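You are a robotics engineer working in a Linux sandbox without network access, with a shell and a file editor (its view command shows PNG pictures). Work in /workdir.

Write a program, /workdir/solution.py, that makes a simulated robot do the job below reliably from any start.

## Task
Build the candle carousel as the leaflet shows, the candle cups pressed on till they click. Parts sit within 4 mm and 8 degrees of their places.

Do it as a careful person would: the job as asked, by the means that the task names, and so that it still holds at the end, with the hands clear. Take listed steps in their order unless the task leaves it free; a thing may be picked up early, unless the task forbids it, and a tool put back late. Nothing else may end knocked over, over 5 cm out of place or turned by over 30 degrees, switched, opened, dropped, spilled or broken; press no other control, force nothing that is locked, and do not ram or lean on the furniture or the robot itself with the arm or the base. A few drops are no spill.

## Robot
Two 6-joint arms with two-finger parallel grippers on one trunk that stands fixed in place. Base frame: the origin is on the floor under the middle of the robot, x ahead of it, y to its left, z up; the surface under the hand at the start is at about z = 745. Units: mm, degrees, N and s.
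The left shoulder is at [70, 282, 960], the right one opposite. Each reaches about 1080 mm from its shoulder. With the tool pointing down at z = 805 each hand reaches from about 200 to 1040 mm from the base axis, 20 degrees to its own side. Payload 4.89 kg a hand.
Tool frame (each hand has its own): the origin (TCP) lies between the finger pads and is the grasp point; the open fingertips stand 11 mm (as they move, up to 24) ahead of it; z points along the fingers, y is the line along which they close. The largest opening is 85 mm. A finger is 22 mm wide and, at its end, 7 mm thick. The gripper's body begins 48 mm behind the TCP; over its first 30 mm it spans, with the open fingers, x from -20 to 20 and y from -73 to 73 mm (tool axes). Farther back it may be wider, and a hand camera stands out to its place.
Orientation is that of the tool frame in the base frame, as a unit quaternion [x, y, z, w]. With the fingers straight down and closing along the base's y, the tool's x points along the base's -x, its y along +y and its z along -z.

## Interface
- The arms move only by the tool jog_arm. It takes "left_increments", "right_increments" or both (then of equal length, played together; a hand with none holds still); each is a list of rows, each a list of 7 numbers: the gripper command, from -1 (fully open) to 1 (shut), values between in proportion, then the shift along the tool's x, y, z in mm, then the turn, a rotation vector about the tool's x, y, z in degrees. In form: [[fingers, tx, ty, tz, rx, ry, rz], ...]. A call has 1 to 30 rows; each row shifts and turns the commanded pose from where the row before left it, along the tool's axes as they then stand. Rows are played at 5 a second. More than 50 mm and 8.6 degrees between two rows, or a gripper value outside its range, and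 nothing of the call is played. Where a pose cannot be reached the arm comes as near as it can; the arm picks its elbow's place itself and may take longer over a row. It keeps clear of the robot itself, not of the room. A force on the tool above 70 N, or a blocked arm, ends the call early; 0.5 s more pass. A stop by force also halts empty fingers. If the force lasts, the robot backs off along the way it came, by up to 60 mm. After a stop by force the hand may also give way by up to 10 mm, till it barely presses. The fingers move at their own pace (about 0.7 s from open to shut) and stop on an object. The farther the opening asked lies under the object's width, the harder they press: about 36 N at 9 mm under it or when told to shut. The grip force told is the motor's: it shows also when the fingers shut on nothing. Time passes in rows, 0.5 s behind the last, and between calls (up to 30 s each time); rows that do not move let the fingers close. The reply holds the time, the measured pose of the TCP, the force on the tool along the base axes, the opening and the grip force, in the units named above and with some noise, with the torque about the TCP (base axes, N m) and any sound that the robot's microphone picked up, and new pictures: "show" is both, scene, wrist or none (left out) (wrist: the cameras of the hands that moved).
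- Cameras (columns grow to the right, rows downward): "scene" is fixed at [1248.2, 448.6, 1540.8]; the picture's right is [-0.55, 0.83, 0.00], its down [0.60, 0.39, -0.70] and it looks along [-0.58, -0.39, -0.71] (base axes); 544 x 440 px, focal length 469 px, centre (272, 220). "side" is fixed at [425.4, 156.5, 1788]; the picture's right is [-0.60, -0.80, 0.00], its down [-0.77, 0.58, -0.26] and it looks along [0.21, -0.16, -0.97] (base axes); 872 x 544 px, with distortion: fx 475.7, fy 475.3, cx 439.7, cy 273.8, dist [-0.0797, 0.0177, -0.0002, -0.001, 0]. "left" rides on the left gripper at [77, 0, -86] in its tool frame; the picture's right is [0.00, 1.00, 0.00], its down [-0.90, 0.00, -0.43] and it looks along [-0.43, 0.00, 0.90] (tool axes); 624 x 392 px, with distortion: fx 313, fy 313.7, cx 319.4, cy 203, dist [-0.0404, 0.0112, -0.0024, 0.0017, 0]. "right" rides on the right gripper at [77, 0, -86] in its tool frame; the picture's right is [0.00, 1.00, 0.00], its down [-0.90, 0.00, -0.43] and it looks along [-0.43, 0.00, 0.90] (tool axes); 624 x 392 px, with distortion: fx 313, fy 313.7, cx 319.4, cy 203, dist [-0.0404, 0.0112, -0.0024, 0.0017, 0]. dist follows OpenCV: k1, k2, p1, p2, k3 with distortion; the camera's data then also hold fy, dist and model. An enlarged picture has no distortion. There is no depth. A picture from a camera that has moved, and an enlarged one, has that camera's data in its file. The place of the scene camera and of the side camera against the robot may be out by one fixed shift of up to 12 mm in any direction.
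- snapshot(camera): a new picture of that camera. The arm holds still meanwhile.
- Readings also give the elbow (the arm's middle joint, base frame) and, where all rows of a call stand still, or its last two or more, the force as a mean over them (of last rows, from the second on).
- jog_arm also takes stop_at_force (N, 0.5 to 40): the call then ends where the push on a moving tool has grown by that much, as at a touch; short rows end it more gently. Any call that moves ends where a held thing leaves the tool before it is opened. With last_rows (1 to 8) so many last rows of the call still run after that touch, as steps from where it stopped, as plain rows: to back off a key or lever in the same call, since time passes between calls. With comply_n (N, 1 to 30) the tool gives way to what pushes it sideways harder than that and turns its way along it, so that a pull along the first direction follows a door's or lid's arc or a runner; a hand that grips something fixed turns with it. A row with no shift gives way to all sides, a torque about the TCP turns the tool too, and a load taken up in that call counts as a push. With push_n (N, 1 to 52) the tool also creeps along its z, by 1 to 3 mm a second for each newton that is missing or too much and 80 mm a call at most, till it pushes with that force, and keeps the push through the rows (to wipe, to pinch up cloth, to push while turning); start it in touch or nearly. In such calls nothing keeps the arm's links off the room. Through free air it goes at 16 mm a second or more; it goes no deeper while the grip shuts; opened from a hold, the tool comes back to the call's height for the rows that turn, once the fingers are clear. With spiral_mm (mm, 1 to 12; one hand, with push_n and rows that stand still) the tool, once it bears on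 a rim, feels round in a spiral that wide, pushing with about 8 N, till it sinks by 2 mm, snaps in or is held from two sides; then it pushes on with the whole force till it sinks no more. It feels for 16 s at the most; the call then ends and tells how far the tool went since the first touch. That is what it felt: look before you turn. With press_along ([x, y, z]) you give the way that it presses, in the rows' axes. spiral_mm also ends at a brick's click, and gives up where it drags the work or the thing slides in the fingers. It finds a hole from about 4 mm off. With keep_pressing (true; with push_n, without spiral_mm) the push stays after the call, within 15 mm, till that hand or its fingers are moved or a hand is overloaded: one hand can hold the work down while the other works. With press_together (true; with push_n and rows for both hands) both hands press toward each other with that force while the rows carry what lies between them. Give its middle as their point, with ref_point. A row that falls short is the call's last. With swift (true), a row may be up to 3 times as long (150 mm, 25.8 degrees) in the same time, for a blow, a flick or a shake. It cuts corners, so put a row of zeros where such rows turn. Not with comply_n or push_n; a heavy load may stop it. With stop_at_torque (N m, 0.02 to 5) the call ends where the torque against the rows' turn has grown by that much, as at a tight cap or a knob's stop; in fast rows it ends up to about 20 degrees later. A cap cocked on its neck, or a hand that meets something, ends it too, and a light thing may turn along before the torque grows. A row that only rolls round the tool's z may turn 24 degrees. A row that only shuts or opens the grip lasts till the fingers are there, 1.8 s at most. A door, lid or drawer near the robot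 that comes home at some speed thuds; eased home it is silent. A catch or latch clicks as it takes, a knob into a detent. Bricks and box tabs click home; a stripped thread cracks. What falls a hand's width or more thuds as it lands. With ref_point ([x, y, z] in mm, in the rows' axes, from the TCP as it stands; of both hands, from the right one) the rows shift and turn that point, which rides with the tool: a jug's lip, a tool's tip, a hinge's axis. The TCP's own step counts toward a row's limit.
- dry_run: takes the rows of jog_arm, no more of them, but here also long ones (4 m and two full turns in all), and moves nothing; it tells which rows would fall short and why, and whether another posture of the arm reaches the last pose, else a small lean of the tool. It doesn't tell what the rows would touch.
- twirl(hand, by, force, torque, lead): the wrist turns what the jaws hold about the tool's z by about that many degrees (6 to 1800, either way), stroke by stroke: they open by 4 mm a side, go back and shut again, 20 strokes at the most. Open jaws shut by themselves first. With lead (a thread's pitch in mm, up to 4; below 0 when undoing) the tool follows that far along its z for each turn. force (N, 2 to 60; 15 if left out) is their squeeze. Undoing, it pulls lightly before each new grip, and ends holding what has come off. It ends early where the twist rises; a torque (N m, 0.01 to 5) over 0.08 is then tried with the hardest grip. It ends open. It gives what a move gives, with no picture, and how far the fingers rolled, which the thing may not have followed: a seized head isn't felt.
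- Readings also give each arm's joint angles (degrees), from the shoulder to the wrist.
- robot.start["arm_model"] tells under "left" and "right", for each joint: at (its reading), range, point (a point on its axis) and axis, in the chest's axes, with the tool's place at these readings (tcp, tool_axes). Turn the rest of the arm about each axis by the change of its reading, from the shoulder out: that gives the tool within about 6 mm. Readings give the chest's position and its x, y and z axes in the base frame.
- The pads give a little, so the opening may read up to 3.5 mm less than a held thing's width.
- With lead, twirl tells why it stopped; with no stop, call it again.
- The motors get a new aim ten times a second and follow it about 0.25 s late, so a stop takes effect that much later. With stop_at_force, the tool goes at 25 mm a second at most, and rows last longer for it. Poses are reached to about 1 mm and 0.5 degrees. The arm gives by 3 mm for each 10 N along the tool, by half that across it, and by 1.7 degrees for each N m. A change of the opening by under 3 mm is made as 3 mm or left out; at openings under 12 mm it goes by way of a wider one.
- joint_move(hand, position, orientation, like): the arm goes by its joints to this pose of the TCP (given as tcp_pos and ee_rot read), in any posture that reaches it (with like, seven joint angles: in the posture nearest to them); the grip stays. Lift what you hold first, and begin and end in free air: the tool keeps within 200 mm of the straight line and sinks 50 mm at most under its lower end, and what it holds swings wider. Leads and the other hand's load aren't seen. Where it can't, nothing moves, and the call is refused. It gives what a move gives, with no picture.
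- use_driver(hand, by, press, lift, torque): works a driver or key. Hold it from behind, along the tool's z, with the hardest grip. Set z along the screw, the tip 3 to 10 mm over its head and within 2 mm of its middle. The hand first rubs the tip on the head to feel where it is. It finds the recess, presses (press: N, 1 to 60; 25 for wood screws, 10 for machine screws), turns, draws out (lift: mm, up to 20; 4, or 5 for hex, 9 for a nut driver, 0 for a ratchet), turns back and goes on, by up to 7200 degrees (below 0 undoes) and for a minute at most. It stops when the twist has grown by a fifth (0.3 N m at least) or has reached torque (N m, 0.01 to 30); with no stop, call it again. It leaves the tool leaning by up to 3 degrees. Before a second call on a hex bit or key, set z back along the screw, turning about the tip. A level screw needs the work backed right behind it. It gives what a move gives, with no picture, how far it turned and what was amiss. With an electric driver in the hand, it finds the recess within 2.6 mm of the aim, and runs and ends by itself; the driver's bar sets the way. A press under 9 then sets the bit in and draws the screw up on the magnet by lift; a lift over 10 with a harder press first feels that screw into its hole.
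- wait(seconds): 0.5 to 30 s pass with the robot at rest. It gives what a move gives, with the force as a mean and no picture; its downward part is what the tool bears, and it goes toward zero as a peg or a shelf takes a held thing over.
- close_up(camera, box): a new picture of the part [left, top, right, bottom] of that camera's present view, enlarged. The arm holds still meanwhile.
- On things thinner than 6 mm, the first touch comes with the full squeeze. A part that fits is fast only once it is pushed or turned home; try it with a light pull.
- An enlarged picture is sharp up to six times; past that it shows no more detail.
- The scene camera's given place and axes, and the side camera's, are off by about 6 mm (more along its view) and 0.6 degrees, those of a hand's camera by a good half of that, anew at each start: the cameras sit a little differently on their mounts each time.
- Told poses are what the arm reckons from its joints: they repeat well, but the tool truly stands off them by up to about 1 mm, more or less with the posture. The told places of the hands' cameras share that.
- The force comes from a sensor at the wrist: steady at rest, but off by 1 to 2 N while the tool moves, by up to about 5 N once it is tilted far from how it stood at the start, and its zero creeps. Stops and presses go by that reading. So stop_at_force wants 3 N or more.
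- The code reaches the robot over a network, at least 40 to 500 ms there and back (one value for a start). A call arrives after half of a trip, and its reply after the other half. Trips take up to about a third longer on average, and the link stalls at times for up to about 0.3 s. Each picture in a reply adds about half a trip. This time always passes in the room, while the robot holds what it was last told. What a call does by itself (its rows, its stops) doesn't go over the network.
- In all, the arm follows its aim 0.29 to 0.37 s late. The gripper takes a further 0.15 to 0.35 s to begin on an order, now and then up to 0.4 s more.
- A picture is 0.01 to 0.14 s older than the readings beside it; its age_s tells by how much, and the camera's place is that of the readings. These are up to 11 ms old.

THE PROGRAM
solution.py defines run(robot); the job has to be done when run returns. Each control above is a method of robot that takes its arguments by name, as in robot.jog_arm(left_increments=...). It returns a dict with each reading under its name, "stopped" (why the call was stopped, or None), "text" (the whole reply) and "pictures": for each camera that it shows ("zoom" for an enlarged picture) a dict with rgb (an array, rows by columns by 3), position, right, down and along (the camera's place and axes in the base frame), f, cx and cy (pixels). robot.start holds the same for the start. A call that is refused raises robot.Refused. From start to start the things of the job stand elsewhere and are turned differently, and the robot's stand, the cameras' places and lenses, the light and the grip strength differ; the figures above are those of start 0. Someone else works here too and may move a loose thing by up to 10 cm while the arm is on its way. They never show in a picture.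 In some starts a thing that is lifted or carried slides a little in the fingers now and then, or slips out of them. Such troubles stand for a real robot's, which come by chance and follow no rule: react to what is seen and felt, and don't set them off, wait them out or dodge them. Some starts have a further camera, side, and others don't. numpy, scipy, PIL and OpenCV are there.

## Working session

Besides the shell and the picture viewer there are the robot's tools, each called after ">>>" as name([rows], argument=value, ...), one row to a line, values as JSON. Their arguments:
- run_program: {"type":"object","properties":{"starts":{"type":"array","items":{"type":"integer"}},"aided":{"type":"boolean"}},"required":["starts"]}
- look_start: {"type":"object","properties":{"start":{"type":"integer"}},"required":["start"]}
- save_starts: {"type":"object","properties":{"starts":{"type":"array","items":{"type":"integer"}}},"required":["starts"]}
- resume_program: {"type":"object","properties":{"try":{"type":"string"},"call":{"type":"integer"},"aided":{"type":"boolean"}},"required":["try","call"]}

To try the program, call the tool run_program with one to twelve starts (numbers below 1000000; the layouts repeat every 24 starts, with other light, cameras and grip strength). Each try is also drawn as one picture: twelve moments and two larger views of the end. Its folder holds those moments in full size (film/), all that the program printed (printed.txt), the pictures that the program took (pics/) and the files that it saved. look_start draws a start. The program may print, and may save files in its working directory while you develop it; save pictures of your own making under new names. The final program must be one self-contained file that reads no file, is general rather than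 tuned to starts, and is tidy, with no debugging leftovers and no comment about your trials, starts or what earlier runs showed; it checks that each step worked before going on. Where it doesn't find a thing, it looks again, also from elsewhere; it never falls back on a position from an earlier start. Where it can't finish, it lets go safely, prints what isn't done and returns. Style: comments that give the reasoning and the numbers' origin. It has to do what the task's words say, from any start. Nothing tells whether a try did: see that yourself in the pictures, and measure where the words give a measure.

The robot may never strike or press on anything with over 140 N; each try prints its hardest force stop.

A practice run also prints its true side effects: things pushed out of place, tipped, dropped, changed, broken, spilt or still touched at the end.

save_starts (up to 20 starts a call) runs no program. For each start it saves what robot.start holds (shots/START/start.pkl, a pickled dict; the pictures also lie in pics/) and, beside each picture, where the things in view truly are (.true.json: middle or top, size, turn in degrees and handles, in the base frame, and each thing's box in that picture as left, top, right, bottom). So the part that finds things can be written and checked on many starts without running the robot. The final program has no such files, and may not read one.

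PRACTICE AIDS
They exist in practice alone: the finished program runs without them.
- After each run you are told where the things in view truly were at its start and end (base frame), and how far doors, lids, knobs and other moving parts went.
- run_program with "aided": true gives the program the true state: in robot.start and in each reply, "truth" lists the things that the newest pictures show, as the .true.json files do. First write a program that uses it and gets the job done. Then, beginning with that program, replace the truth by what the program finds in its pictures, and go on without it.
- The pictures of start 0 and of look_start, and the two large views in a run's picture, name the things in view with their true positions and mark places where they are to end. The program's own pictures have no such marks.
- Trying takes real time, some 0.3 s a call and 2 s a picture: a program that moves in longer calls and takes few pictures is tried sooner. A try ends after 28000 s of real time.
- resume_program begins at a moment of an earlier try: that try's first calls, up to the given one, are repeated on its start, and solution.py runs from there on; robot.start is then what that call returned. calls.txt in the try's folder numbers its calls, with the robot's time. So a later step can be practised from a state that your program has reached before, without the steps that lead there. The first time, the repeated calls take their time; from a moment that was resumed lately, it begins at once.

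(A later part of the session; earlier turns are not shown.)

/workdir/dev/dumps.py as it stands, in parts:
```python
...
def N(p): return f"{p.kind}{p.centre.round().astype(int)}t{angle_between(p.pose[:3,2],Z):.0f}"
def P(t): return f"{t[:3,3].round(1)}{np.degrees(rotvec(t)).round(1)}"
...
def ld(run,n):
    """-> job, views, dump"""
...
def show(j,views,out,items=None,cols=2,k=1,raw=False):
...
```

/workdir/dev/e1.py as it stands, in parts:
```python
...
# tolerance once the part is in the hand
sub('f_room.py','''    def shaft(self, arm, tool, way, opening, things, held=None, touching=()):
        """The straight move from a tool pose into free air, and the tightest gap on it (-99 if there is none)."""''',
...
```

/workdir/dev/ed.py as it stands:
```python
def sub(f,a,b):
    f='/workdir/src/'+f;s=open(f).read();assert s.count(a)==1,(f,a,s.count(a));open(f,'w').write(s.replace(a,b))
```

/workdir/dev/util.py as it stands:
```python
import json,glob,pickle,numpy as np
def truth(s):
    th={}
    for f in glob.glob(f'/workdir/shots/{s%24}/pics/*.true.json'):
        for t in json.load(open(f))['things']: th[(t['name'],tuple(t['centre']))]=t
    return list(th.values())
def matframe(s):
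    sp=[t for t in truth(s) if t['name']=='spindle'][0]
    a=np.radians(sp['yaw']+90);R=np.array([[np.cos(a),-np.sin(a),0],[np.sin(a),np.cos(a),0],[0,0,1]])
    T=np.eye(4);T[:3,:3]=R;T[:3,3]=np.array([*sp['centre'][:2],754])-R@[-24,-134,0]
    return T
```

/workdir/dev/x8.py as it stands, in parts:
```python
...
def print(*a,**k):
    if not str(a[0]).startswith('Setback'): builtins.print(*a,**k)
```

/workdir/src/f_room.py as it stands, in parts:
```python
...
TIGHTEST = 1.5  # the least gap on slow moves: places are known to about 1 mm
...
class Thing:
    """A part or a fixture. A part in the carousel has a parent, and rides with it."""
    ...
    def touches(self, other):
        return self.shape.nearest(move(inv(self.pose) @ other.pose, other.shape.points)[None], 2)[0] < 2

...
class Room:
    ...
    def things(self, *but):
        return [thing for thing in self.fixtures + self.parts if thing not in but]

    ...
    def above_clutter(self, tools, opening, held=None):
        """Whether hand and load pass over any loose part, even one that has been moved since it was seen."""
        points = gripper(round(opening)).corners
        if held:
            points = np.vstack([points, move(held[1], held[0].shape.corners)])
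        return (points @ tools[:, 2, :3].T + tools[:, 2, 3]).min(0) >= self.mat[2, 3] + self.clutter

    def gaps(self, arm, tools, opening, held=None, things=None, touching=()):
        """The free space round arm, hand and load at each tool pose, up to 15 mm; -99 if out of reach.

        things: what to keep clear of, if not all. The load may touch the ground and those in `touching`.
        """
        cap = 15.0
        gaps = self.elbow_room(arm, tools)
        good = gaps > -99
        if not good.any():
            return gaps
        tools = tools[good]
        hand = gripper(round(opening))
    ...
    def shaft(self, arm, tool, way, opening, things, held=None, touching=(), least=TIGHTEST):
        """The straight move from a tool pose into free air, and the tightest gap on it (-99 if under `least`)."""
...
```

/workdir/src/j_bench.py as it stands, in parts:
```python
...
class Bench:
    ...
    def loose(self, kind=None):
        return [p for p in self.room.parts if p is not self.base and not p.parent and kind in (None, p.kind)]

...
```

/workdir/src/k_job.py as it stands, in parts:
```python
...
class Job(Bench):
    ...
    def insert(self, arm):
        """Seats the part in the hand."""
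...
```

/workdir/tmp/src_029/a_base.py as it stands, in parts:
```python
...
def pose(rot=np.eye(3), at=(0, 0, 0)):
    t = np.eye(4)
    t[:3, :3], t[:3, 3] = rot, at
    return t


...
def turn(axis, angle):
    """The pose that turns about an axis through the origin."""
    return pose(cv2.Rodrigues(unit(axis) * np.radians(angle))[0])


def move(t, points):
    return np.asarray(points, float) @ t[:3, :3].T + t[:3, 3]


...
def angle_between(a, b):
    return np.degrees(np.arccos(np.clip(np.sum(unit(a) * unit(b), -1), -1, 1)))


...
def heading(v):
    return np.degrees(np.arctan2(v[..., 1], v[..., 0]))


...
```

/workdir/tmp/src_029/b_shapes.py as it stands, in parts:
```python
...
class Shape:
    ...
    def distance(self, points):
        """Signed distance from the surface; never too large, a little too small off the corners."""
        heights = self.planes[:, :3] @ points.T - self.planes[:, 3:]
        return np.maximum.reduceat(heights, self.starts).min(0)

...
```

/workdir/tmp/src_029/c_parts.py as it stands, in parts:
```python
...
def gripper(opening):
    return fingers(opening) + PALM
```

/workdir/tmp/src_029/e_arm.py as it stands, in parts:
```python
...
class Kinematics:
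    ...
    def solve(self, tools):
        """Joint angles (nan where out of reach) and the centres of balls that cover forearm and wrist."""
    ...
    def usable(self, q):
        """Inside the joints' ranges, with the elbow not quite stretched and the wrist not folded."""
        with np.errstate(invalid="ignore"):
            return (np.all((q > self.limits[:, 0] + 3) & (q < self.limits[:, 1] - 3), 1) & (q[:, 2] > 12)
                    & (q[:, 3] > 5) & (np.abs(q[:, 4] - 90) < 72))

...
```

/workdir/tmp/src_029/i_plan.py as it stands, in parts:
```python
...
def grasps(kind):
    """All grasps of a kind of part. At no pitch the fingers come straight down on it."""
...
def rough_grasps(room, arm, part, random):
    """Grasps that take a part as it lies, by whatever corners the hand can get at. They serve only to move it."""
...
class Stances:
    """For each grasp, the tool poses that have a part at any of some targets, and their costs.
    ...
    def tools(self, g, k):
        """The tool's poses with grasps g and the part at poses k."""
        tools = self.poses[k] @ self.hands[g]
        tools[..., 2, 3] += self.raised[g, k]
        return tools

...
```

View /workdir/tmp/a.png

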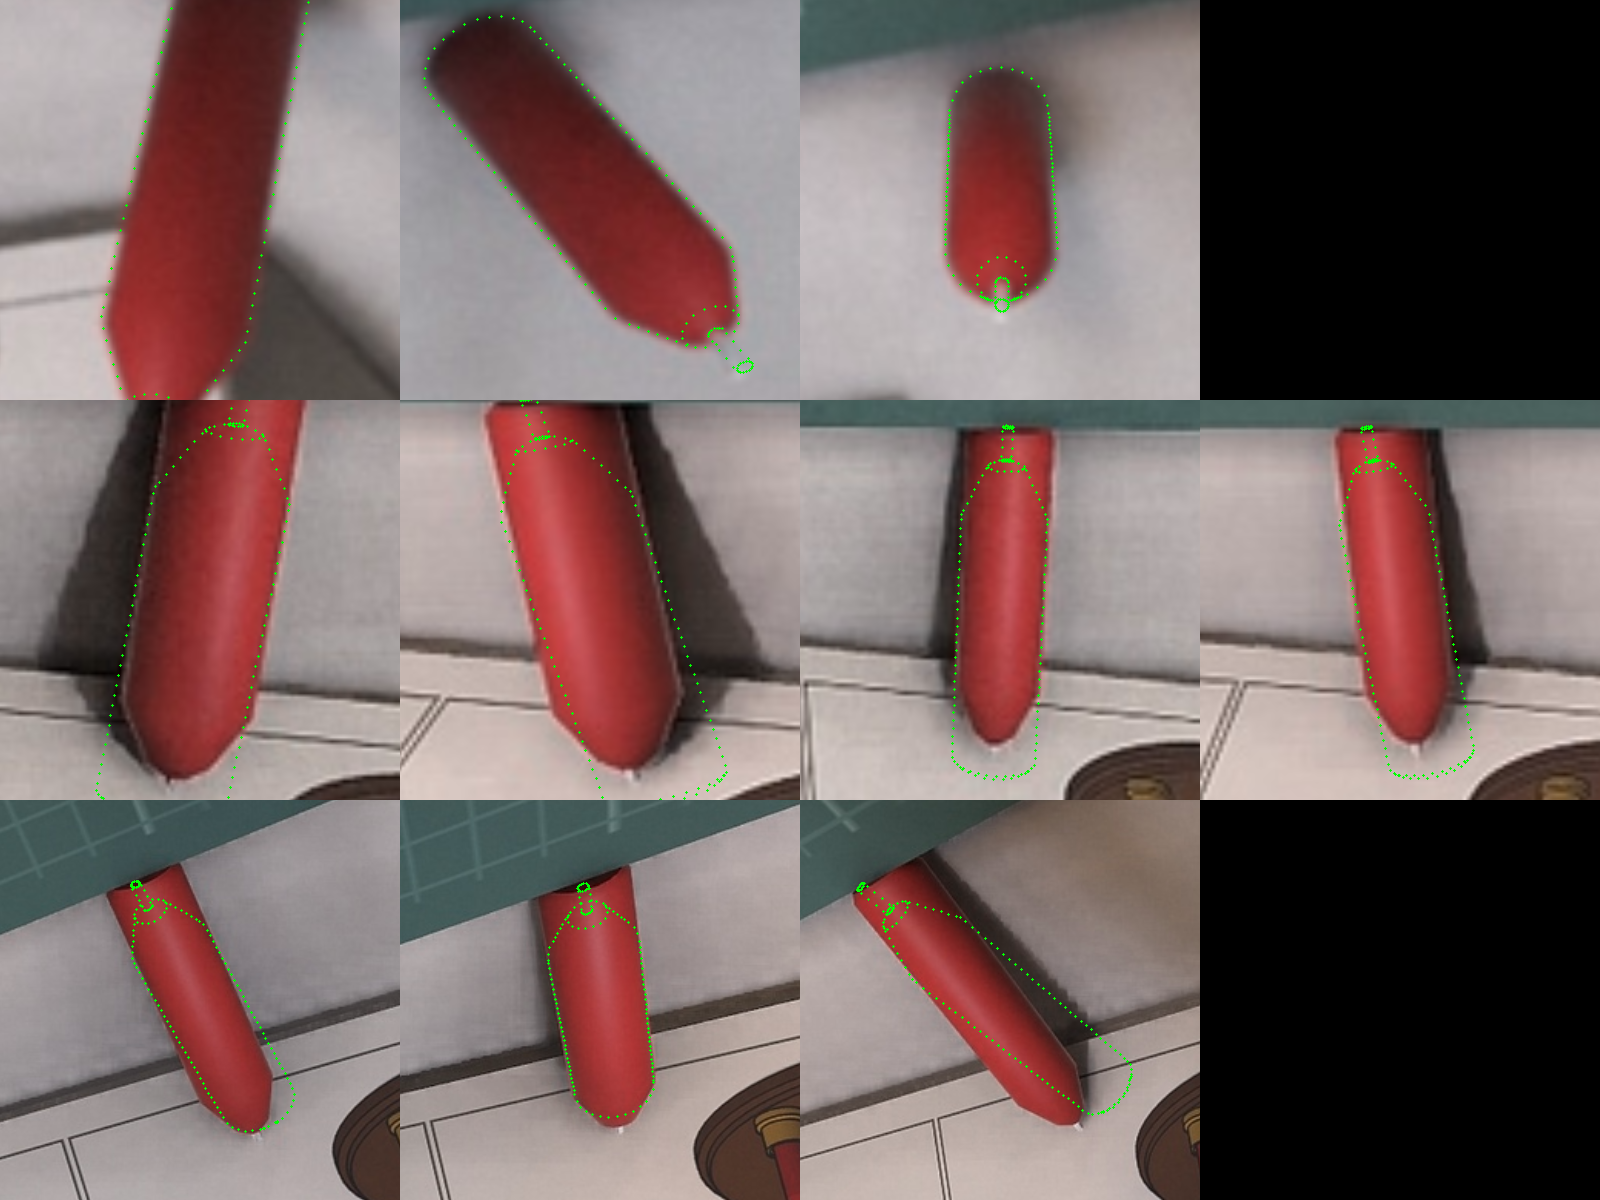

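```bash
cd /workdir && export OMP_NUM_THREADS=1 OPENBLAS_NUM_THREADS=1 && cat src/e_arm.py; cat > /tmp/a.py <<'E'
import sys; sys.path.insert(0,'/workdir/dev')
from dumps import *
j,views,D=ld('031_start1364',76)
room=j.room
part=j.loose('candle')[0]; print(N(part),P(part.pose))
part.pose = part.pose @ turn(Z, heading(part.pose[2, :3]))
for arm in j.arms:
    opts=grasps('candle'); rough=rough_grasps(room,arm,part,j.random)
    print(arm.name,len(opts),len(rough))
    for name,o in (('std',opts),('rough',rough)):
        if not o: continue
        s=Stances(room,arm,part,o,[part.pose])
        print(name,'ground ok',(s.gaps>=TIGHTEST).sum(),'reach ok',np.isfinite(s.totals).sum())
        pairs=np.argwhere(s.gaps>=TIGHTEST); T=s.tools(*pairs.T)
        q,b=arm.kin.solve(T); print('  usable',arm.kin.usable(q).sum(), 'tilts',np.percentile(angle_between(T[:,:3,2],-Z),[0,10,50,100]).round())
        pairs=np.argwhere(np.isfinite(s.totals))
        for g,k in pairs[::max(1,len(pairs)//25)]:
            t=s.tools(g,k); hand=gripper(o[g].opening)
            pts=move(t,hand.points)
            d={th.kind+str(i):round(float(hand.distance(move(inv(t)@th.pose,th.shape.points)).min()),1) for i,th in enumerate(room.things(part))}
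            print('   ',t[:3,3].round(),'z',t[:3,2].round(2),'x',t[:3,0].round(1),'gap %.1f'%room.gaps(arm,t[None],o[g].opening,things=room.things(part))[0],'leaf %.1f'%room.leaflet.distance(pts).min(),{k:v for k,v in d.items() if v<5})
E
cd dev && python3 /tmp/a.py
```

```text
# ---------------------------------------------------------------------------------------------
# One arm with its gripper and camera.
# ---------------------------------------------------------------------------------------------

BALL = 60.0  # the radius of the balls that stand for the arm's links: that of the forearm's housings


class Kinematics:
    """One arm's joint angles for tool poses, in closed form, from the robot's own arm model.

    The arm swings about an upright axis; shoulder, elbow and first wrist joint work in one
    upright plane; the last two wrist axes cross in the wrist's centre. Only the posture that the
    arm starts in (elbow up, wrist not flipped) is used.
    """

    def __init__(self, model, chest):
        joints = [0, 1, 3, 4, 5, 6]
        self.at = np.array(model["at"])[joints]
        self.limits = np.array(model["range"])[joints]
        p = move(chest, np.array(model["point"])[joints])
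        a = np.array(model["axis"])[joints] @ chest[:3, :3].T
        tool = chest @ pose(np.array(model["tool_axes"]).T, model["tcp"])
        wrist = p[5] + np.dot(p[4] - p[5], a[5]) * a[5]
        self.shoulder = np.array([p[0, 0], p[0, 1], p[1, 2]])
        self.hand = norm(tool[:3, 3] - wrist)
        self.aside = np.dot(wrist - p[0], a[1])
        self.upper = norm(np.cross(p[2] - p[1], a[1]))
        self.fore = norm(np.cross(p[3] - p[2], a[1]))
        self.link = abs(np.dot(wrist - p[3], a[4]))
        self.signs = np.array([np.sign(a[0, 2]), 1, 1, 1, np.sign(np.dot(a[4], np.cross(a[1], Z))),
                               -np.sign(np.dot(a[5], tool[:3, 2]))])
        self.zero = np.zeros(6)
        self.zero = self.at - self.solve(tool[None])[0][0]

    def solve(self, tools):
        """Joint angles (nan where out of reach) and the centres of balls that cover forearm and wrist."""
        z, x = tools[:, :3, 2], tools[:, :3, 0]
        wrist = tools[:, :3, 3] - self.hand * z
        v = wrist - self.shoulder
        v[norm(v[:, :2]) < 260] = np.nan  # Nearer than this, the arm has to swing too fast to follow.
        with np.errstate(invalid="ignore"):
            azimuth = heading(v) - np.degrees(np.arcsin(self.aside / norm(v[:, :2])))
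            out, side = ring(1, azimuth), ring(1, azimuth + 90)
            link = unit(np.cross(z, side))
            joint = wrist - self.link * link
            r, h = np.sum((joint - self.shoulder) * out, 1), joint[:, 2] - self.shoulder[2]
            bend = np.arccos((r * r + h * h - self.upper ** 2 - self.fore ** 2) / (2 * self.upper * self.fore))
        lean = np.arctan2(r, h) - np.arctan2(self.fore * np.sin(bend), self.upper + self.fore * np.cos(bend))
        pitch = np.arctan2(link[:, 2], np.sum(link * out, 1))
        yaw = np.arcsin(np.clip(np.sum(z * side, 1), -1, 1))
        roll = np.arctan2(np.sum(np.cross(link, x) * z, 1), -np.sum(link * x, 1))
        q = np.column_stack([azimuth, np.degrees([lean, bend, lean + bend + pitch, yaw, roll]).T])
        q = q * self.signs + self.zero
        q[:, 5] = wrap(q[:, 5])
        # The forearm runs 127 mm to one side of the wrist, and so 7 mm short of the shoulder's plane.
        outer = -np.sign(self.aside) * side
        elbow = self.shoulder + self.upper * (np.sin(lean)[:, None] * out + np.cos(lean)[:, None] * Z) - 7 * outer
        balls = [elbow + k * (joint + 127 * outer - elbow) for k in np.linspace(0, 1, 9)]
        balls += [joint + 65 * outer, joint, wrist - 50 * link, wrist]
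        return q, np.stack(balls, 1)

    def usable(self, q):
        """Inside the joints' ranges, with the elbow not quite stretched and the wrist not folded."""
        with np.errstate(invalid="ignore"):
            return (np.all((q > self.limits[:, 0] + 3) & (q < self.limits[:, 1] - 3), 1) & (q[:, 2] > 12)
                    & (q[:, 3] > 5) & (np.abs(q[:, 4] - 90) < 72))

    def glide(self, a, b):
        """A straight move in small steps, without a. The last joint turns evenly, so it stays in its range."""
        first, last = self.solve(np.array([a, b]))[0][:, 5]
        turning = abs(last - first) + angle_between(a[:3, 2], b[:3, 2])
        run = b[:3, 3] - a[:3, 3]
        count = int(np.ceil(max(norm(run) / 13, np.nan_to_num(turning) / 3.5, 1)))
        parts = np.arange(1, count + 1) / count
        path = np.array([pose((swing(a[:3, 2], a[:3, 2] + k * (b[:3, 2] - a[:3, 2])) @ a)[:3, :3], a[:3, 3] + k * run)
                         for k in parts])
        rolls = self.signs[5] * (self.solve(path)[0][:, 5] - first - parts * (last - first))
        return [t @ turn(Z, roll) for t, roll in zip(path, np.nan_to_num(rolls))]


DOWN = pose(np.diag([-1.0, 1.0, -1.0]))  # fingers down, the camera on the robot's side
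# The hand camera in the tool's frame, as the robot's description gives it.
CAMERA = pose(np.column_stack([Y, np.cross(unit([-0.431, 0, 0.902]), Y), unit([-0.431, 0, 0.902])]), [77, 0, -86])


def between(a, b, step=40.0, angle=8.0):
    """The poses of a straight, evenly turning move from a to b, without a."""
    spin = rotvec(b[:3, :3] @ a[:3, :3].T)
    run = b[:3, 3] - a[:3, 3]
    n = int(max(1, np.ceil(norm(run) / step), np.ceil(np.degrees(norm(spin)) / angle)))
    return [pose(cv2.Rodrigues(spin * k / n)[0] @ a[:3, :3], a[:3, 3] + run * k / n) for k in range(1, n + 1)]


def thinned(start, path, stride):
    """As few of a path's poses as keep each row within `stride` mm and 8.3 degrees (the robot allows 50 and 8.6)."""
    rows = [start]
    for here, ahead in zip(path, path[1:]):
        step = offset(ahead, rows[-1])
        if norm(step[:3]) > stride or np.degrees(norm(step[3:])) > 8.3:
            rows += between(rows[-1], here, stride, 8.3)
    return rows[1:] + between(rows[-1], path[-1], stride, 8.3)


def leaning(azimuth, tilt, yaw):
    """The tool pointing down, turned by `yaw` and then tipped by `tilt` toward a compass direction."""
    return turn(ring(1, azimuth - 90), tilt) @ turn(Z, yaw) @ DOWN


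def zoom_box(camera, lens, points, margin=1.15):
    """The part of a camera's picture that holds these points; at least a sixth, which is still sharp."""
    q = move(inv(camera), points)
    uv = [lens["cx"], lens["cy"]] + lens["f"] * q[:, :2] / np.maximum(q[:, 2:], 1)
    size = np.array(lens["rgb"].shape[1::-1], float)
    low, high = np.clip(uv.min(0), 0, size), np.clip(uv.max(0), 0, size)
    half = size / 2 * np.clip(np.max(margin * (high - low) / size), 1 / 6, 1)
    middle = np.clip((low + high) / 2, half, size - half)
    return [int(round(v)) for v in (*(middle - half), *(middle + half))]


class Setback(Exception):
    """Something went otherwise than planned. near: where a part may have gone astray."""

    def __init__(self, text, near=None):
        super().__init__(text)
        self.near = near


class Arm:
    def __init__(self, robot, name):
        self.robot, self.name = robot, name
        start = robot.start
        chest = pose(np.array(start["chest axes"]).T, start["chest position"])
        self.kin = Kinematics(start["arm_model"][name], chest)
        self.lens = start["pictures"][name]
        self.mount = np.eye(4)  # how the camera truly sits, against how it is told to
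        self.bias = np.zeros(3)  # added to this arm's told places, so that both arms agree on where things are
        self.tint = np.zeros(3)
        self.read(start)
        self.aim, self.doubt = self.at, np.ones(2)
        self.asked = self.opening
        self.held = None  # the thing in the fingers, and its pose in the tool's frame
        self.grasp = None  # the grasp that it was taken with
        self.narrowest = 0.0  # Shut farther than this, the fingers no longer have that grasp.
        self.rest = self.at  # where the tool waits while the other arm is at work
        self.balked = []  # tool poses that it has failed to get to
        self.berth = 0.0  # further room to leave round the links, once they have met something
        self.way_out = None  # while the hand is in among things: the pose in free air that it can go straight to

    def read(self, reply):
        def value(key):
            return np.array(reply[f"{self.name}_{key}"], float)
        self.at = pose(Rotation.from_quat(value("ee_rot")).as_matrix(), value("tcp_pos") + self.bias)
        self.force = value("force")
        self.opening = float(value("grip_width"))
        self.stopped = reply.get("stopped")
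        self.text = reply.get("text", "")

    def jog(self, path, opening=None, **options):
        """Plays a list of tool poses, one to a row. Tells whether the tool got to the end."""
        if opening is not None:
            self.asked = opening
        grip = float(np.clip(1 - self.asked / 42.5, -1, 1))
        for first in range(0, len(path), 30):
            poses = [self.aim, *path[first:first + 30]]
            steps = [inv(a) @ b for a, b in zip(poses, poses[1:])]
            rows = [[grip, *s[:3, 3].tolist(), *np.degrees(rotvec(s)).tolist()] for s in steps]
            self.read(self.robot.jog_arm(**{f"{self.name}_increments": rows}, **options))
            self.track(poses[0], poses[-1])
            if self.held and ("left the tool" in self.text or self.opening < self.narrowest):
                self.slipped()
            if self.stopped and "blocked" in self.text:
                self.berth += 10
                raise Setback(f"the {self.name} arm has met something")
            if self.stopped or norm(offset(self.at, poses[-1])[:3]) > 8:
                return False
        return True

    def slipped(self):
        """Finds out whether the load has gone, or has only twisted in the fingers and needs a new grasp."""
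        held, self.held = self.held, None
        self.grip(0)
        if self.opening < 1:
            raise Setback(f"a {held[0].kind} has slipped out of the fingers", self.at[:3, 3])
        self.held, self.narrowest, held[0].regrasp = held, 1.0, True
        raise Setback(f"a {held[0].kind} has twisted in the fingers")

    def track(self, begun, sent):
        """Keeps the pose that the robot is commanded to, from which the next rows count.

        The arm settles up to 0.5 mm and 0.25 degrees off that pose, so each reading is only
        averaged in. After a touch the robot keeps to the rows' line; after any other stop it starts
        anew from the measured pose.
        """
        run = sent[:3, 3] - begun[:3, 3]
        if self.stopped and "row's line" in self.text:
            sent = shift(np.dot(self.at[:3, 3] - sent[:3, 3], unit(run)) * unit(run)) @ sent
            self.doubt[1] += np.degrees(norm(offset(sent, begun)[3:])) ** 2  # The turn was cut short too.
        elif self.stopped or "out of reach" in self.text:
            self.aim, self.doubt = self.at, np.array([0.3, 0.3])
            return
        # Variances in units of a reading's own. A doubt about the axes grows into one about the place.
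        self.doubt += [0.05 + self.doubt[1] * (norm(run) / 100) ** 2, 0.02]
        gain = self.doubt / (self.doubt + 1)
        self.aim, self.doubt = nudged(sent, offset(self.at, sent) * np.repeat(gain, 3), sent[:3, 3]), gain

    def go(self, goal, step=40.0, **options):
        return self.jog(between(self.aim, goal, step), **options)

    def creep(self, goal, force=8.0, step=5.0):
        """A slow move that ends at a touch. Tells whether the tool got to the goal."""
        return self.go(goal, step, stop_at_force=force)

    def withdraw(self):
        """Leaves a tight place the way that was found to be free."""
        goal, self.way_out = self.way_out, None
        if goal is not None and not (self.creep(goal, 15) or self.creep(goal, 25)):
            self.way_out = goal
            raise Setback("the hand is caught on its way out")

    def grip(self, opening):
        """Opens or shuts the fingers and waits for them."""
        self.jog([self.aim] * 3, opening)

    def shyness(self, tools):
        """The cost of going for poses that are much like failed ones. After three failures they are given up."""
        failures = np.zeros(len(tools))
        for t in self.balked:
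            failures += norm(move_each(tools, PALM.corners) - move(t, PALM.corners)).max(1) < 60
        return np.where(failures < 3, failures ** 2, np.inf)

    def camera(self, tool):
        return tool @ CAMERA @ self.mount

    def look(self, points=None):
        """A picture of these points, or of all that the camera sees."""
        width, height = self.lens["rgb"].shape[1::-1]
        area = [0, 0, width, height] if points is None else zoom_box(self.camera(self.at), self.lens, points)
        picture = self.robot.close_up(camera=self.name, box=area)["pictures"]["zoom"]
        view = View({**picture, "position": picture["position"] + self.bias}, self.mount)
        view.tool = view.told @ inv(CAMERA)  # told with more digits than the tool's own reading
        view.tint = self.tint
        view.blockers = [(fingers(round(self.opening)), view.tool)]
        if self.held:
            view.blockers.append((self.held[0].shape, view.tool @ self.held[1]))
        return view
candle[971 -44 758]t77 [941.1 -44.3 750.7][ 3.  76.6  4.9]
left 250 29
std ground ok 478 reach ok 0
  usable 0 tilts [ 2. 13. 22. 64.]
rough ground ok 107 reach ok 49
  usable 49 tilts [24. 24. 38. 61.]
    [964. -40. 776.] z [ 0.4  -0.21 -0.89] x [-0.9 -0.  -0.4] gap -9.1 leaf 6.5 {'turntable23': 1.1, 'tree24': -3.5, 'candle27': 2.5}
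    [964. -40. 776.] z [ 0.4  -0.21 -0.89] x [0.9 0.  0.4] gap -9.5 leaf 6.5 {'candle27': -9.5}
    [981. -38. 778.] z [ 0.6  -0.3  -0.74] x [0.8 0.1 0.6] gap -14.3 leaf -8.6 {'cup19': 4.7, 'candle27': -14.3}
    [980. -43. 779.] z [ 0.61 -0.07 -0.79] x [0.8 0.  0.6] gap -31.1 leaf -6.3 {'candle27': -0.8}
    [981. -38. 778.] z [ 0.6  -0.3  -0.74] x [-0.8 -0.1 -0.6] gap -15.4 leaf -8.6 {'base10': 2.7, 'cup19': -1.9, 'turntable23': -15.4, 'tree24': 1.1, 'candle27': -9.1}
    [980. -43. 779.] z [ 0.61 -0.07 -0.79] x [-0.8 -0.  -0.6] gap -31.1 leaf -6.3 {'turntable23': -11.1, 'tree24': -3.3, 'candle27': 4.8}
    [981. -38. 778.] z [ 0.6  -0.3  -0.74] x [-0.8 -0.1 -0.6] gap -15.2 leaf -8.8 {'base10': 3.3, 'cup19': -2.2, 'turntable23': -15.2, 'tree24': 3.2, 'candle27': -9.9}
    [980. -43. 779.] z [ 0.61 -0.07 -0.79] x [-0.8  0.  -0.6] gap -31.1 leaf -6.0 {'turntable23': -11.9, 'tree24': -3.4, 'candle27': 4.3}
    [981. -38. 778.] z [ 0.6  -0.3  -0.74] x [0.8 0.1 0.6] gap -14.4 leaf -8.8 {'candle27': -14.4}
    [980. -43. 779.] z [ 0.61 -0.07 -0.79] x [ 0.8 -0.   0.6] gap -31.1 leaf -6.0 {'candle27': -2.3}
    [958. -37. 776.] z [ 0.6  -0.3  -0.74] x [-0.8 -0.  -0.6] gap -14.4 leaf 9.3 {'base10': -0.1, 'spindle22': -3.3, 'turntable23': -14.4, 'tree25': -0.8, 'candle27': -7.9}
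    [958. -43. 777.] z [ 0.61 -0.07 -0.79] x [-0.8  0.1 -0.6] gap -26.2 leaf 12.6 {'base10': 4.8, 'spindle22': 0.2, 'turntable23': -14.9, 'tree24': -14.1, 'candle27': -4.5}
    [958. -37. 776.] z [ 0.6  -0.3  -0.74] x [0.8 0.  0.6] gap -14.2 leaf 9.3 {'spindle22': 2.0, 'turntable23': 3.4, 'tree25': 4.0, 'candle27': -7.9}
    [958. -43. 777.] z [ 0.61 -0.07 -0.79] x [ 0.8 -0.1  0.6] gap -26.2 leaf 12.6 {'spindle22': 0.9, 'tree24': 2.7, 'candle27': -4.5}
    [953. -35. 776.] z [ 0.6  -0.3  -0.74] x [0.8 0.3 0.5] gap -14.2 leaf 16.0 {'spindle22': -0.2, 'turntable23': -3.1, 'tree24': 3.6, 'tree25': 3.8, 'candle27': -6.8}
    [952. -41. 778.] z [ 0.61 -0.07 -0.79] x [0.8 0.2 0.6] gap -20.5 leaf 16.2 {'spindle22': -3.4, 'turntable23': 1.4, 'tree24': -1.1, 'candle27': -9.1}
    [952. -47. 778.] z [ 0.6   0.17 -0.78] x [0.8 0.1 0.6] gap -10.4 leaf 13.4 {'candle27': -7.1}
    [973. -42. 773.] z [ 0.6  -0.3  -0.74] x [-0.7  0.3 -0.7] gap -17.1 leaf -7.2 {'base10': -2.0, 'cup19': 0.5, 'turntable23': -11.4, 'tree25': 4.3, 'candle27': -15.6}
    [953. -35. 776.] z [ 0.6  -0.3  -0.74] x [-0.8 -0.3 -0.5] gap -15.7 leaf 16.0 {'base10': 1.9, 'spindle22': -0.2, 'turntable23': -14.6, 'tree24': -15.7, 'candle27': -6.8}
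    [952. -41. 778.] z [ 0.61 -0.07 -0.79] x [-0.8 -0.2 -0.6] gap -20.5 leaf 16.2 {'spindle22': -3.4, 'turntable23': -14.2, 'tree24': -12.1, 'candle27': -9.1}
    [952. -47. 778.] z [ 0.6   0.17 -0.78] x [-0.8 -0.1 -0.6] gap -10.4 leaf 13.4 {'turntable23': 2.4, 'candle27': -7.1}
    [959. -39. 777.] z [ 0.4  -0.21 -0.89] x [-0.9 -0.2 -0.4] gap -8.2 leaf 12.1 {'turntable23': 3.8, 'tree24': -8.2, 'candle27': 1.3}
    [959. -39. 777.] z [ 0.4  -0.21 -0.89] x [0.9 0.2 0.4] gap -5.7 leaf 12.1 {'candle27': -2.1}
    [972. -40. 777.] z [ 0.4  -0.21 -0.89] x [-0.9  0.2 -0.4] gap -13.6 leaf -1.5 {'turntable23': 0.6, 'tree25': 4.2, 'candle27': -5.6}
    [970. -38. 781.] z [ 0.4  -0.21 -0.89] x [-0.9 -0.2 -0.4] gap -11.2 leaf 4.0 {'tree24': 3.7}
    [971. -33. 778.] z [ 0.39 -0.45 -0.81] x [-0.9 -0.2 -0.3] gap -1.6 leaf 1.7 {'turntable23': 1.4, 'tree25': 2.2, 'candle27': -1.6}
    [970. -38. 781.] z [ 0.4  -0.21 -0.89] x [0.9 0.2 0.4] gap -11.2 leaf 4.0 {'candle27': -2.1}
    [971. -33. 778.] z [ 0.39 -0.45 -0.81] x [0.9 0.2 0.3] gap -4.4 leaf 1.7 {'candle27': -4.4}
    [977. -41. 781.] z [ 0.6  -0.3  -0.74] x [ 0.6 -0.4  0.7] gap -13.7 leaf -6.1 {'candle27': -13.7}
    [977. -47. 781.] z [ 0.61 -0.07 -0.79] x [ 0.7 -0.5  0.6] gap -28.6 leaf -4.6 {'candle27': -11.0}
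    [977. -41. 781.] z [ 0.6  -0.3  -0.74] x [-0.6  0.4 -0.7] gap -10.4 leaf -6.1 {'base10': 3.4, 'cup19': 1.5, 'turntable23': -7.3, 'tree25': 0.3, 'candle27': -7.6}
    [977. -47. 781.] z [ 0.61 -0.07 -0.79] x [-0.7  0.5 -0.6] gap -28.6 leaf -4.6 {'turntable23': -8.8, 'tree25': 2.6, 'candle27': -6.6}
    [977. -36. 780.] z [ 0.57 -0.52 -0.64] x [-0.6  0.2 -0.8] gap -18.7 leaf -8.0 {'base10': -8.3, 'candle27': -1.2}
    [973. -37. 781.] z [ 0.4  -0.21 -0.89] x [0.8 0.5 0.2] gap -11.0 leaf -1.7 {}
    [973. -37. 781.] z [ 0.4  -0.21 -0.89] x [-0.8 -0.5 -0.2] gap -11.0 leaf -1.7 {}
    [964. -37. 778.] z [ 0.4  -0.21 -0.89] x [-0.7 -0.7 -0.2] gap -6.9 leaf 2.9 {'candle27': 3.2}
    [971. -42. 774.] z [ 0.4  -0.21 -0.89] x [ 0.7 -0.6  0.4] gap -14.3 leaf -7.2 {'candle27': -5.4}
    [971. -38. 773.] z [ 0.39 -0.45 -0.81] x [ 0.6 -0.5  0.6] gap -9.6 leaf -9.6 {}
    [971. -42. 774.] z [ 0.4  -0.21 -0.89] x [-0.7  0.6 -0.4] gap -14.3 leaf -7.2 {'candle27': 2.9}
    [971. -38. 773.] z [ 0.39 -0.45 -0.81] x [-0.6  0.5 -0.6] gap -9.6 leaf -9.6 {}
    [964. -37. 778.] z [ 0.4  -0.21 -0.89] x [0.7 0.7 0.2] gap -6.9 leaf 3.2 {'candle27': 3.2}
    [973. -37. 784.] z [ 0.4  -0.21 -0.89] x [-0.9 -0.4 -0.3] gap -11.1 leaf 1.8 {}
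    [973. -31. 781.] z [ 0.39 -0.45 -0.81] x [-0.9 -0.4 -0.2] gap -1.2 leaf 2.8 {'candle27': -1.2}
    [973. -37. 784.] z [ 0.4  -0.21 -0.89] x [0.9 0.4 0.3] gap -11.1 leaf 1.8 {}
    [973. -31. 781.] z [ 0.39 -0.45 -0.81] x [0.9 0.4 0.2] gap -1.2 leaf 2.8 {'candle27': -1.2}
    [936. -42. 775.] z [ 0.61 -0.07 -0.79] x [0.8 0.  0.6] gap -16.3 leaf 30.3 {'cup19': 1.2, 'spindle22': -13.1, 'turntable23': 1.3, 'tree24': -12.6, 'candle27': -16.3}
    [936. -49. 775.] z [ 0.6   0.17 -0.78] x [ 0.8 -0.1  0.6] gap -12.2 leaf 27.1 {'turntable23': 3.2, 'tree24': -5.2, 'candle27': -12.2}
    [968. -40. 779.] z [ 0.61 -0.07 -0.79] x [0.7 0.5 0.5] gap -27.8 leaf 1.7 {'candle27': -5.1}
    [968. -40. 779.] z [ 0.61 -0.07 -0.79] x [-0.7 -0.5 -0.5] gap -27.8 leaf 1.6 {'candle27': -5.1}
right 250 53
std ground ok 478 reach ok 20
  usable 20 tilts [ 2. 13. 22. 64.]
    [971. -49. 779.] z [ 0.22  0.26 -0.94] x [1.  0.  0.2] gap -0.7 leaf -0.7 {}
    [971. -49. 779.] z [ 0.22  0.26 -0.94] x [1.  0.  0.2] gap -0.1 leaf -0.1 {}
    [972. -49. 778.] z [ 0.22  0.26 -0.94] x [1.  0.  0.2] gap -1.4 leaf -1.4 {}
    [972. -49. 778.] z [ 0.22  0.26 -0.94] x [1.  0.  0.2] gap -0.8 leaf -0.8 {}
    [970. -50. 780.] z [ 0.22  0.26 -0.94] x [1.  0.  0.2] gap 0.6 leaf 0.6 {}
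    [970. -50. 780.] z [ 0.22  0.26 -0.94] x [1.  0.  0.2] gap 1.2 leaf 1.2 {}
    [969. -50. 778.] z [ 0.22  0.26 -0.94] x [1.  0.  0.2] gap 1.4 leaf 1.4 {}
    [969. -50. 778.] z [ 0.22  0.26 -0.94] x [1.  0.  0.2] gap 2.0 leaf 2.0 {}
    [964. -50. 777.] z [ 0.22  0.26 -0.94] x [1.  0.  0.2] gap 4.2 leaf 5.0 {}
    [964. -50. 777.] z [ 0.22  0.26 -0.94] x [1.  0.  0.2] gap 4.7 leaf 5.6 {}
    [947. -44. 773.] z [ 0.23  0.   -0.97] x [-1.  -0.  -0.2] gap -3.5 leaf 19.9 {'tree24': -3.5}
    [947. -44. 773.] z [ 0.23  0.   -0.97] x [-1.  -0.  -0.2] gap -3.5 leaf 20.0 {'tree24': -3.5}
    [949. -44. 774.] z [ 0.23  0.   -0.97] x [-1.  -0.  -0.2] gap -1.5 leaf 19.2 {'tree24': -1.5}
    [949. -44. 774.] z [ 0.23  0.   -0.97] x [-1.  -0.  -0.2] gap -1.5 leaf 19.2 {'tree24': -1.5}
    [959. -50. 777.] z [ 0.22  0.26 -0.94] x [-1.  -0.  -0.2] gap 4.0 leaf 9.3 {}
    [959. -50. 777.] z [ 0.22  0.26 -0.94] x [-1.  -0.  -0.2] gap 4.4 leaf 9.9 {}
    [962. -50. 777.] z [ 0.22  0.26 -0.94] x [-1.  -0.  -0.2] gap 3.8 leaf 6.5 {}
    [962. -50. 777.] z [ 0.22  0.26 -0.94] x [-1.  -0.  -0.2] gap 4.2 leaf 7.1 {}
    [964. -50. 777.] z [ 0.22  0.26 -0.94] x [-1.  -0.  -0.2] gap 4.2 leaf 5.0 {}
    [964. -50. 777.] z [ 0.22  0.26 -0.94] x [-1.  -0.  -0.2] gap 4.7 leaf 5.6 {}
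rough ground ok 190 reach ok 117
  usable 117 tilts [13. 15. 27. 59.]
    [956. -46. 775.] z [ 0.21  0.09 -0.97] x [1.  0.  0.2] gap 4.9 leaf 12.6 {}
    [964. -41. 776.] z [ 0.42 -0.17 -0.89] x [0.9 0.  0.4] gap -13.1 leaf 7.2 {'candle27': -7.3}
    [957. -44. 777.] z [ 0.63  0.02 -0.78] x [0.8 0.  0.6] gap -4.1 leaf 10.8 {'turntable23': 4.2, 'tree24': 1.5, 'candle27': -3.9}
    [977. -46. 775.] z [ 0.42  0.17 -0.89] x [0.9 0.  0.4] gap -8.6 leaf -8.6 {}
    [980. -44. 779.] z [ 0.63  0.02 -0.78] x [0.8 0.  0.6] gap -7.5 leaf -7.5 {}
    [981. -46. 777.] z [ 0.42  0.17 -0.89] x [-0.9 -0.  -0.4] gap -10.9 leaf -10.9 {}
    [980. -39. 778.] z [ 0.63 -0.21 -0.75] x [0.8 0.1 0.6] gap -37.1 leaf -6.5 {'candle27': -12.9}
    [980. -39. 778.] z [ 0.63 -0.21 -0.75] x [-0.8 -0.1 -0.6] gap -37.1 leaf -6.5 {'base10': 3.1, 'cup19': 1.3, 'turntable23': -15.7, 'tree24': -4.1, 'candle27': -8.3}
    [981. -52. 777.] z [ 0.17  0.42 -0.89] x [ 1.  -0.   0.2] gap -14.3 leaf -14.3 {}
    [972. -40. 777.] z [ 0.42 -0.17 -0.89] x [-0.9 -0.1 -0.4] gap -11.7 leaf 1.5 {'turntable23': 2.2, 'tree24': 1.1, 'candle27': 3.5}
    [972. -45. 777.] z [ 0.42  0.08 -0.9 ] x [0.9 0.1 0.4] gap -2.0 leaf -2.0 {}
    [980. -40. 777.] z [ 0.42 -0.08 -0.9 ] x [-0.9 -0.3 -0.4] gap -13.0 leaf -9.4 {}
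    [958. -42. 778.] z [ 0.42 -0.08 -0.9 ] x [ 0.9 -0.1  0.4] gap -2.2 leaf 12.8 {'candle27': -2.2}
    [974. -41. 781.] z [ 0.42 -0.17 -0.89] x [-0.9  0.1 -0.4] gap -8.3 leaf -1.2 {'turntable23': 2.6, 'candle27': -4.0}
    [974. -47. 781.] z [ 0.42  0.08 -0.9 ] x [ 0.9 -0.2  0.4] gap -0.5 leaf -0.5 {}
    [976. -41. 775.] z [ 0.63  0.02 -0.78] x [-0.7 -0.4 -0.6] gap -7.4 leaf -7.4 {'base10': 4.9, 'candle27': -0.3}
    [980. -47. 778.] z [ 0.63  0.02 -0.78] x [ 0.7 -0.3  0.6] gap -5.9 leaf -5.9 {'candle27': -2.9}
    [977. -53. 780.] z [ 0.62  0.26 -0.74] x [-0.8  0.4 -0.5] gap -6.3 leaf -6.3 {'turntable23': -5.5, 'tree24': -5.1}
    [958. -51. 776.] z [ 0.62  0.26 -0.74] x [ 0.8 -0.3  0.6] gap 2.2 leaf 8.3 {}
    [963. -47. 778.] z [ 0.42  0.17 -0.89] x [-0.9 -0.2 -0.4] gap 3.2 leaf 3.2 {}
    [955. -33. 778.] z [ 0.61 -0.43 -0.67] x [-0.8 -0.1 -0.7] gap -19.4 leaf 11.5 {'base10': -4.8, 'spindle22': -3.9, 'turntable23': -10.8, 'tree25': -6.0, 'candle27': -8.0}
    [980. -55. 780.] z [ 0.17  0.42 -0.89] x [-1.   0.3 -0. ] gap -3.4 leaf -3.4 {}
    [959. -53. 780.] z [ 0.19  0.34 -0.92] x [-1.   0.1 -0.2] gap 6.3 leaf 11.9 {}
    [969. -51. 775.] z [ 0.59  0.47 -0.65] x [-0.6 -0.3 -0.8] gap -6.2 leaf -6.2 {}
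    [977. -51. 781.] z [ 0.42  0.17 -0.89] x [-0.8  0.5 -0.3] gap -3.0 leaf -3.0 {'candle27': 2.3}
    [972. -49. 781.] z [ 0.42  0.08 -0.9 ] x [-0.8  0.5 -0.3] gap -5.6 leaf -0.6 {'candle27': -5.6}
    [973. -55. 779.] z [ 0.4   0.33 -0.85] x [ 0.8 -0.6  0.2] gap 1.1 leaf 1.1 {}
    [973. -57. 781.] z [ 0.38  0.56 -0.74] x [-0.8 -0.2 -0.5] gap -7.0 leaf -7.0 {}
    [947. -55. 777.] z [ 0.17  0.42 -0.89] x [-1.  -0.1 -0.2] gap 2.9 leaf 18.5 {}
    [940. -40. 778.] z [ 0.42 -0.17 -0.89] x [ 0.9 -0.1  0.4] gap 1.4 leaf 27.5 {'candle27': 1.5}
```

```bash
cd /workdir && export OMP_NUM_THREADS=1 OPENBLAS_NUM_THREADS=1 && cat dev/lib.py dev/ed.py dev/t51.py; cat > /tmp/a.py <<'E'
import sys; sys.path.insert(0,'/workdir/dev')
from dumps import *
j,views,D=ld('031_start1364',76)
room=j.room
part=j.loose('candle')[0]; print(N(part),P(part.pose))
print(room.leaflet.distance(move(part.pose,part.shape.corners)).min())
E
cd dev && python3 /tmp/a.py
```

```text
import sys,os,pickle,glob,time
sys.path.insert(0,'/workdir');sys.path.insert(0,'/workdir/dev')
for _f in sorted(glob.glob('/workdir/src/*.py')):
    exec(compile(open(_f).read(),_f,'exec'),globals())
from mont import mont
from util import truth,matframe
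np.set_printoptions(precision=2,suppress=True,linewidth=170)
def overlay(view,items,crop=None,blockers=(),k=1,gamma=0.7):
    im=(255*(view.rgb[...,::-1]/255.)**gamma).astype(np.uint8)
    if k!=1: im=cv2.resize(im,None,fx=k,fy=k,interpolation=cv2.INTER_CUBIC)
    im=np.ascontiguousarray(im)
    for shape,t in items:
        e,w=visible_edges(shape,t,view,blockers)
        if not len(e): continue
        a=view.project(move(t,e[:,:3]-0.3*e[:,3:6]));b=view.project(move(t,e[:,:3]+0.3*e[:,3:6]))
        for p,q,ww in zip(a,b,w):
            cv2.line(im,tuple((((p+.5)*k-.5)*16).astype(int).tolist()),tuple((((q+.5)*k-.5)*16).astype(int).tolist()),(0,255,255) if ww==1 else (255,0,255),1,cv2.LINE_AA,4)
    return im
def undist(p):
    if p.get('dist') is None or not np.any(p['dist']): return p
    K=np.array([[p['f'],0,p['cx']],[0,p.get('fy',p['f']),p['cy']],[0,0,1.]]);K2=K.copy();K2[1,1]=p['f']
    return {**p,'rgb':cv2.undistort(p['rgb'],K,np.array(p['dist']),None,K2),'dist':None}
def mkview(d):
    c=d['told'];v=View(dict(rgb=d['rgb'],position=c[:3,3],right=c[:3,0],down=c[:3,1],along=c[:3,2],f=d['f'],cx=d['centre'][0],cy=d['centre'][1]));v.camera=d['camera'];return v
def getshape(k): return BASE if k=='base' else SHAPES[k]
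def unpack(x):
    if isinstance(x,dict) and 'rgb' in x:
        v=mkview(x);v.tool=x['tool'];v.blockers=[(fingers(round(x.get('opening',0))),v.tool)] if v.tool is not None else [];return v
    if isinstance(x,list): return [unpack(y) for y in x]
    return x
def load(run): return {k:unpack(v) for k,v in pickle.load(open(glob.glob(f'/workdir/runs/*{run}/dump.pkl')[-1],'rb')).items()}
def recal(D):
    for h in ('left','right'):
        if ('cal',h) in D:
            vs,own,m,b=D['cal',h]
            for v in vs: v.camera=v.told
            m1,b1=fit_mount(D['mat']@BASE_ON_MAT,3,vs)
            for v in D['leaf']+sum(D['tiles'],[]):
                if np.allclose(v.told@m,v.camera,atol=1e-6): v.camera=v.told@m1
            D['cal',h]=(vs,own,m1,b1);D['base']=b1
    return D
KIND={'chime candle':'candle','fir tree':'tree','fan hub':'hub','fan vane':'vane','finial':'finial','spindle':'spindle','turntable':'turntable'}
RUNS=[96,100,102,106,110,111,113,114,117]
def scene(s):
    D=recal(load(f'start{s}'));vs=sum(D['tiles'],[]);T=matframe(s)
    mat=shift([*D['base'][:2,3],754.4])@turn(Z,heading(T[:3,0]))@inv(BASE_ON_MAT)
    room=Room([],mat);room.parts.append(Thing('base',BASE,D['base']));room.leaflet=find_leaflet(D['leaf'],mat)
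    for h in ('left','right'):
        if ('cal',h) in D:
            tint=mat_tint(D['cal',h][0],mat,room.blockers())
            for v in vs+D['cal',h][0]:
                if np.allclose(v.told@D['cal',h][2],v.camera,atol=1e-6): v.tint=tint
    return room,vs,D
def tcentre(kind,t): return move(t,SHAPES[kind].middle-[0,0,3*(kind=='candle')])
def compare(s,found):
    tr=truth(s);out=[]
    for o in tr:
        k=KIND[o['name']];c=[f for f in found if f.kind==k];f=min(c,key=lambda f:norm(tcentre(k,f.pose)-o['centre']),default=None)
        d=norm(tcentre(k,f.pose)-o['centre']) if f is not None else 999
        if d>10: out.append(f"MISSING {k} {o['centre']} tilt {o['tilt']}");continue
        tilt=angle_between(f.pose[:3,2],Z);dt=min(abs(tilt-o['tilt']),abs(180-tilt-o['tilt']) if k=='vane' else 999)
        if d>2.5 or dt>5 or f.edges<.65: out.append(f"poor {k} d {d:.1f} tilt {tilt:.0f}/{o['tilt']} e {f.edges:.2f} c {f.colour:.2f}")
    out.append('cups '+' '.join(f"({angle_between(f.pose[:3,2],Z):.0f}deg z{f.centre[2]:.0f} e{f.edges:.2f} c{f.colour:.2f})" for f in found if f.kind=='cup'))
    return out
def sub(f,a,b):
    f='/workdir/src/'+f;s=open(f).read();assert s.count(a)==1,(f,a,s.count(a));open(f,'w').write(s.replace(a,b))
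from dumps import *
import resource,lib
def rss(): return resource.getrusage(resource.RUSAGE_SELF).ru_maxrss//1024
resource.setrlimit(resource.RLIMIT_AS,(3500<<20,3500<<20))
_pm=plan_move
def pm(room,part,options,h,targets,*m):
    t=time.time();print('  plan_move',len(options),len(targets),flush=True,end=' ');r=_pm(room,part,options,h,targets,*m);print(r and (r[0].name,r[1].grasp.rough,'tilts %.0f %.0f'%tuple(angle_between(s.tool[:3,2],-Z) for s in r[1:])),'%.1fs'%(time.time()-t),rss(),'MB',flush=True);return r
lib.plan_move=pm
for a in sys.argv[1:]:
    r,n,kind=a.split(':');j,v,D=ld(r,int(n))
    for part in j.loose(kind): print(N(part),rss());j.plan(part)
candle[971 -44 758]t77 [941.1 -44.3 750.7][ 3.  76.6  4.9]
-4.9728649542223025
```

```bash
cd /workdir && export OMP_NUM_THREADS=1 OPENBLAS_NUM_THREADS=1 && cp -r src tmp/src_031 && cat > /tmp/e.py <<'E'
from ed import sub
sub('f_room.py','''        if held:
            found.append(self.leaflet''','''        if held and things is None:
            found.append(self.leaflet''')
sub('f_room.py','''things: what to keep clear of, if not all. The load may touch the ground and those in `touching`.''','''things: on a slow move, what to keep clear of. The load may then touch the leaflet and those in `touching`.''')
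E
cd dev && PYTHONPATH=. python3 /tmp/e.py && python3 t51.py 031_start1364:76:candle 031_start1364:65:candle 026_start308:61:candle; cat > /tmp/a.py <<'E'
import sys; sys.path.insert(0,'/workdir/dev')
from dumps import *
j,views,D=ld('031_start1364',21)
show(j,views,'a.png',cols=3)
room=j.room
part=j.loose('cup')[0]; print(N(part),P(part.pose))
for th in room.things(part):
    d=part.shape.distance(move(inv(part.pose)@th.pose,th.shape.points)).min()
    if d<40: print(N(th),d)
arm=j.arms[0]
o=[g for g in grasps('cup') if g.pitch<20]
s=Stances(room,arm,part,o,[part.pose])
pairs=np.argwhere(np.isfinite(s.totals));print(len(pairs))
T=s.tools(*pairs.T)
gaps=np.array([room.gaps(arm,t[None],o[g].opening,things=room.things(part))[0] for t,(g,k) in zip(T,pairs)])
print(np.sort(gaps)[::-1][:20],(gaps>1.5).sum())
for i in np.argsort(-gaps)[:6]:
    g,k=pairs[i];tool=T[i];gr=o[g];others=room.things(part);there=Thing(part.kind,part.shape,tool@gr.hold)
    touching=[t for t in others if there.touches(t)]
    print(P(tool),gaps[i],[N(t) for t in touching],room.shaft(arm,tool,Z,gr.width,others,(part,gr.hold),touching),room.shaft(arm,tool,Z,gr.opening,others+[there]))
E
python3 /tmp/a.py
```

```text
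candle[971 -44 758]t77 90
  plan_move 250 1 None 0.1s 96 MB
  plan_move 332 8 None 0.2s 128 MB
  plan_move 332 96 ('right', False, 'tilts 20 13') 2.3s 128 MB
candle[836 179 785]t1 128
  plan_move 250 3 ('left', False, 'tilts 16 15') 0.9s 140 MB
candle[863 288 784]t2 140
  plan_move 250 3 ('left', False, 'tilts 17 15') 0.7s 140 MB
candle[970 -44 759]t76 140
  plan_move 250 1 None 0.1s 140 MB
  plan_move 332 8 None 0.2s 140 MB
  plan_move 332 96 ('right', False, 'tilts 20 14') 2.2s 140 MB
cup[710 159 765]t0 [710.5 159.  754. ][ 0.  -0.5  1.2]
fixture[755 125 759]t0 17.519982633786853
fixture[755 175 759]t0 11.435365369956514
fixture[755 225 759]t0 35.420929384440285
vane[756 150 765]t29 2.4063530090707683
920
[14.08 14.   13.94 13.94 13.77 13.47 13.42 13.3  13.3  13.3  13.3  13.3  13.22 13.21 13.1  13.05 13.05 12.96 12.94 12.94] 366
[707.9 157.6 793.8][168.1  46.9 -21.4] 14.081693438017833 [] (array([0., 0., 3.]), -99.0) (array([ 0.,  0., 60.]), np.float64(3.48242939517284))
[708.3 157.  793.8][159.   67.7 -20.3] 14.000907702004305 [] (array([0., 0., 3.]), -99.0) (array([ 0.,  0., 60.]), np.float64(3.4722498081955653))
[707.6 158.2 793.8][174.7  24.8 -22.3] 13.939882941984457 [] (array([0., 0., 3.]), -99.0) (array([ 0.,  0., 60.]), np.float64(3.494283775283183))
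[707.6 158.2 793.8][174.7  24.8 -22.3] 13.939882941984457 [] (array([0., 0., 3.]), -99.0) (array([ 0.,  0., 60.]), np.float64(6.485802897396962))
[708.4 157.9 793.7][  44.5 -159.8    6. ] 13.772564502033063 [] (array([0., 0., 3.]), -99.0) (array([ 0.,  0., 60.]), np.float64(3.4824293951727245))
[708.7 157.5 793.7][  65.2 -153.1    8.8] 13.471921307249676 [] (array([0., 0., 3.]), -99.0) (array([ 0.,  0., 60.]), np.float64(3.4722498081955617))
```

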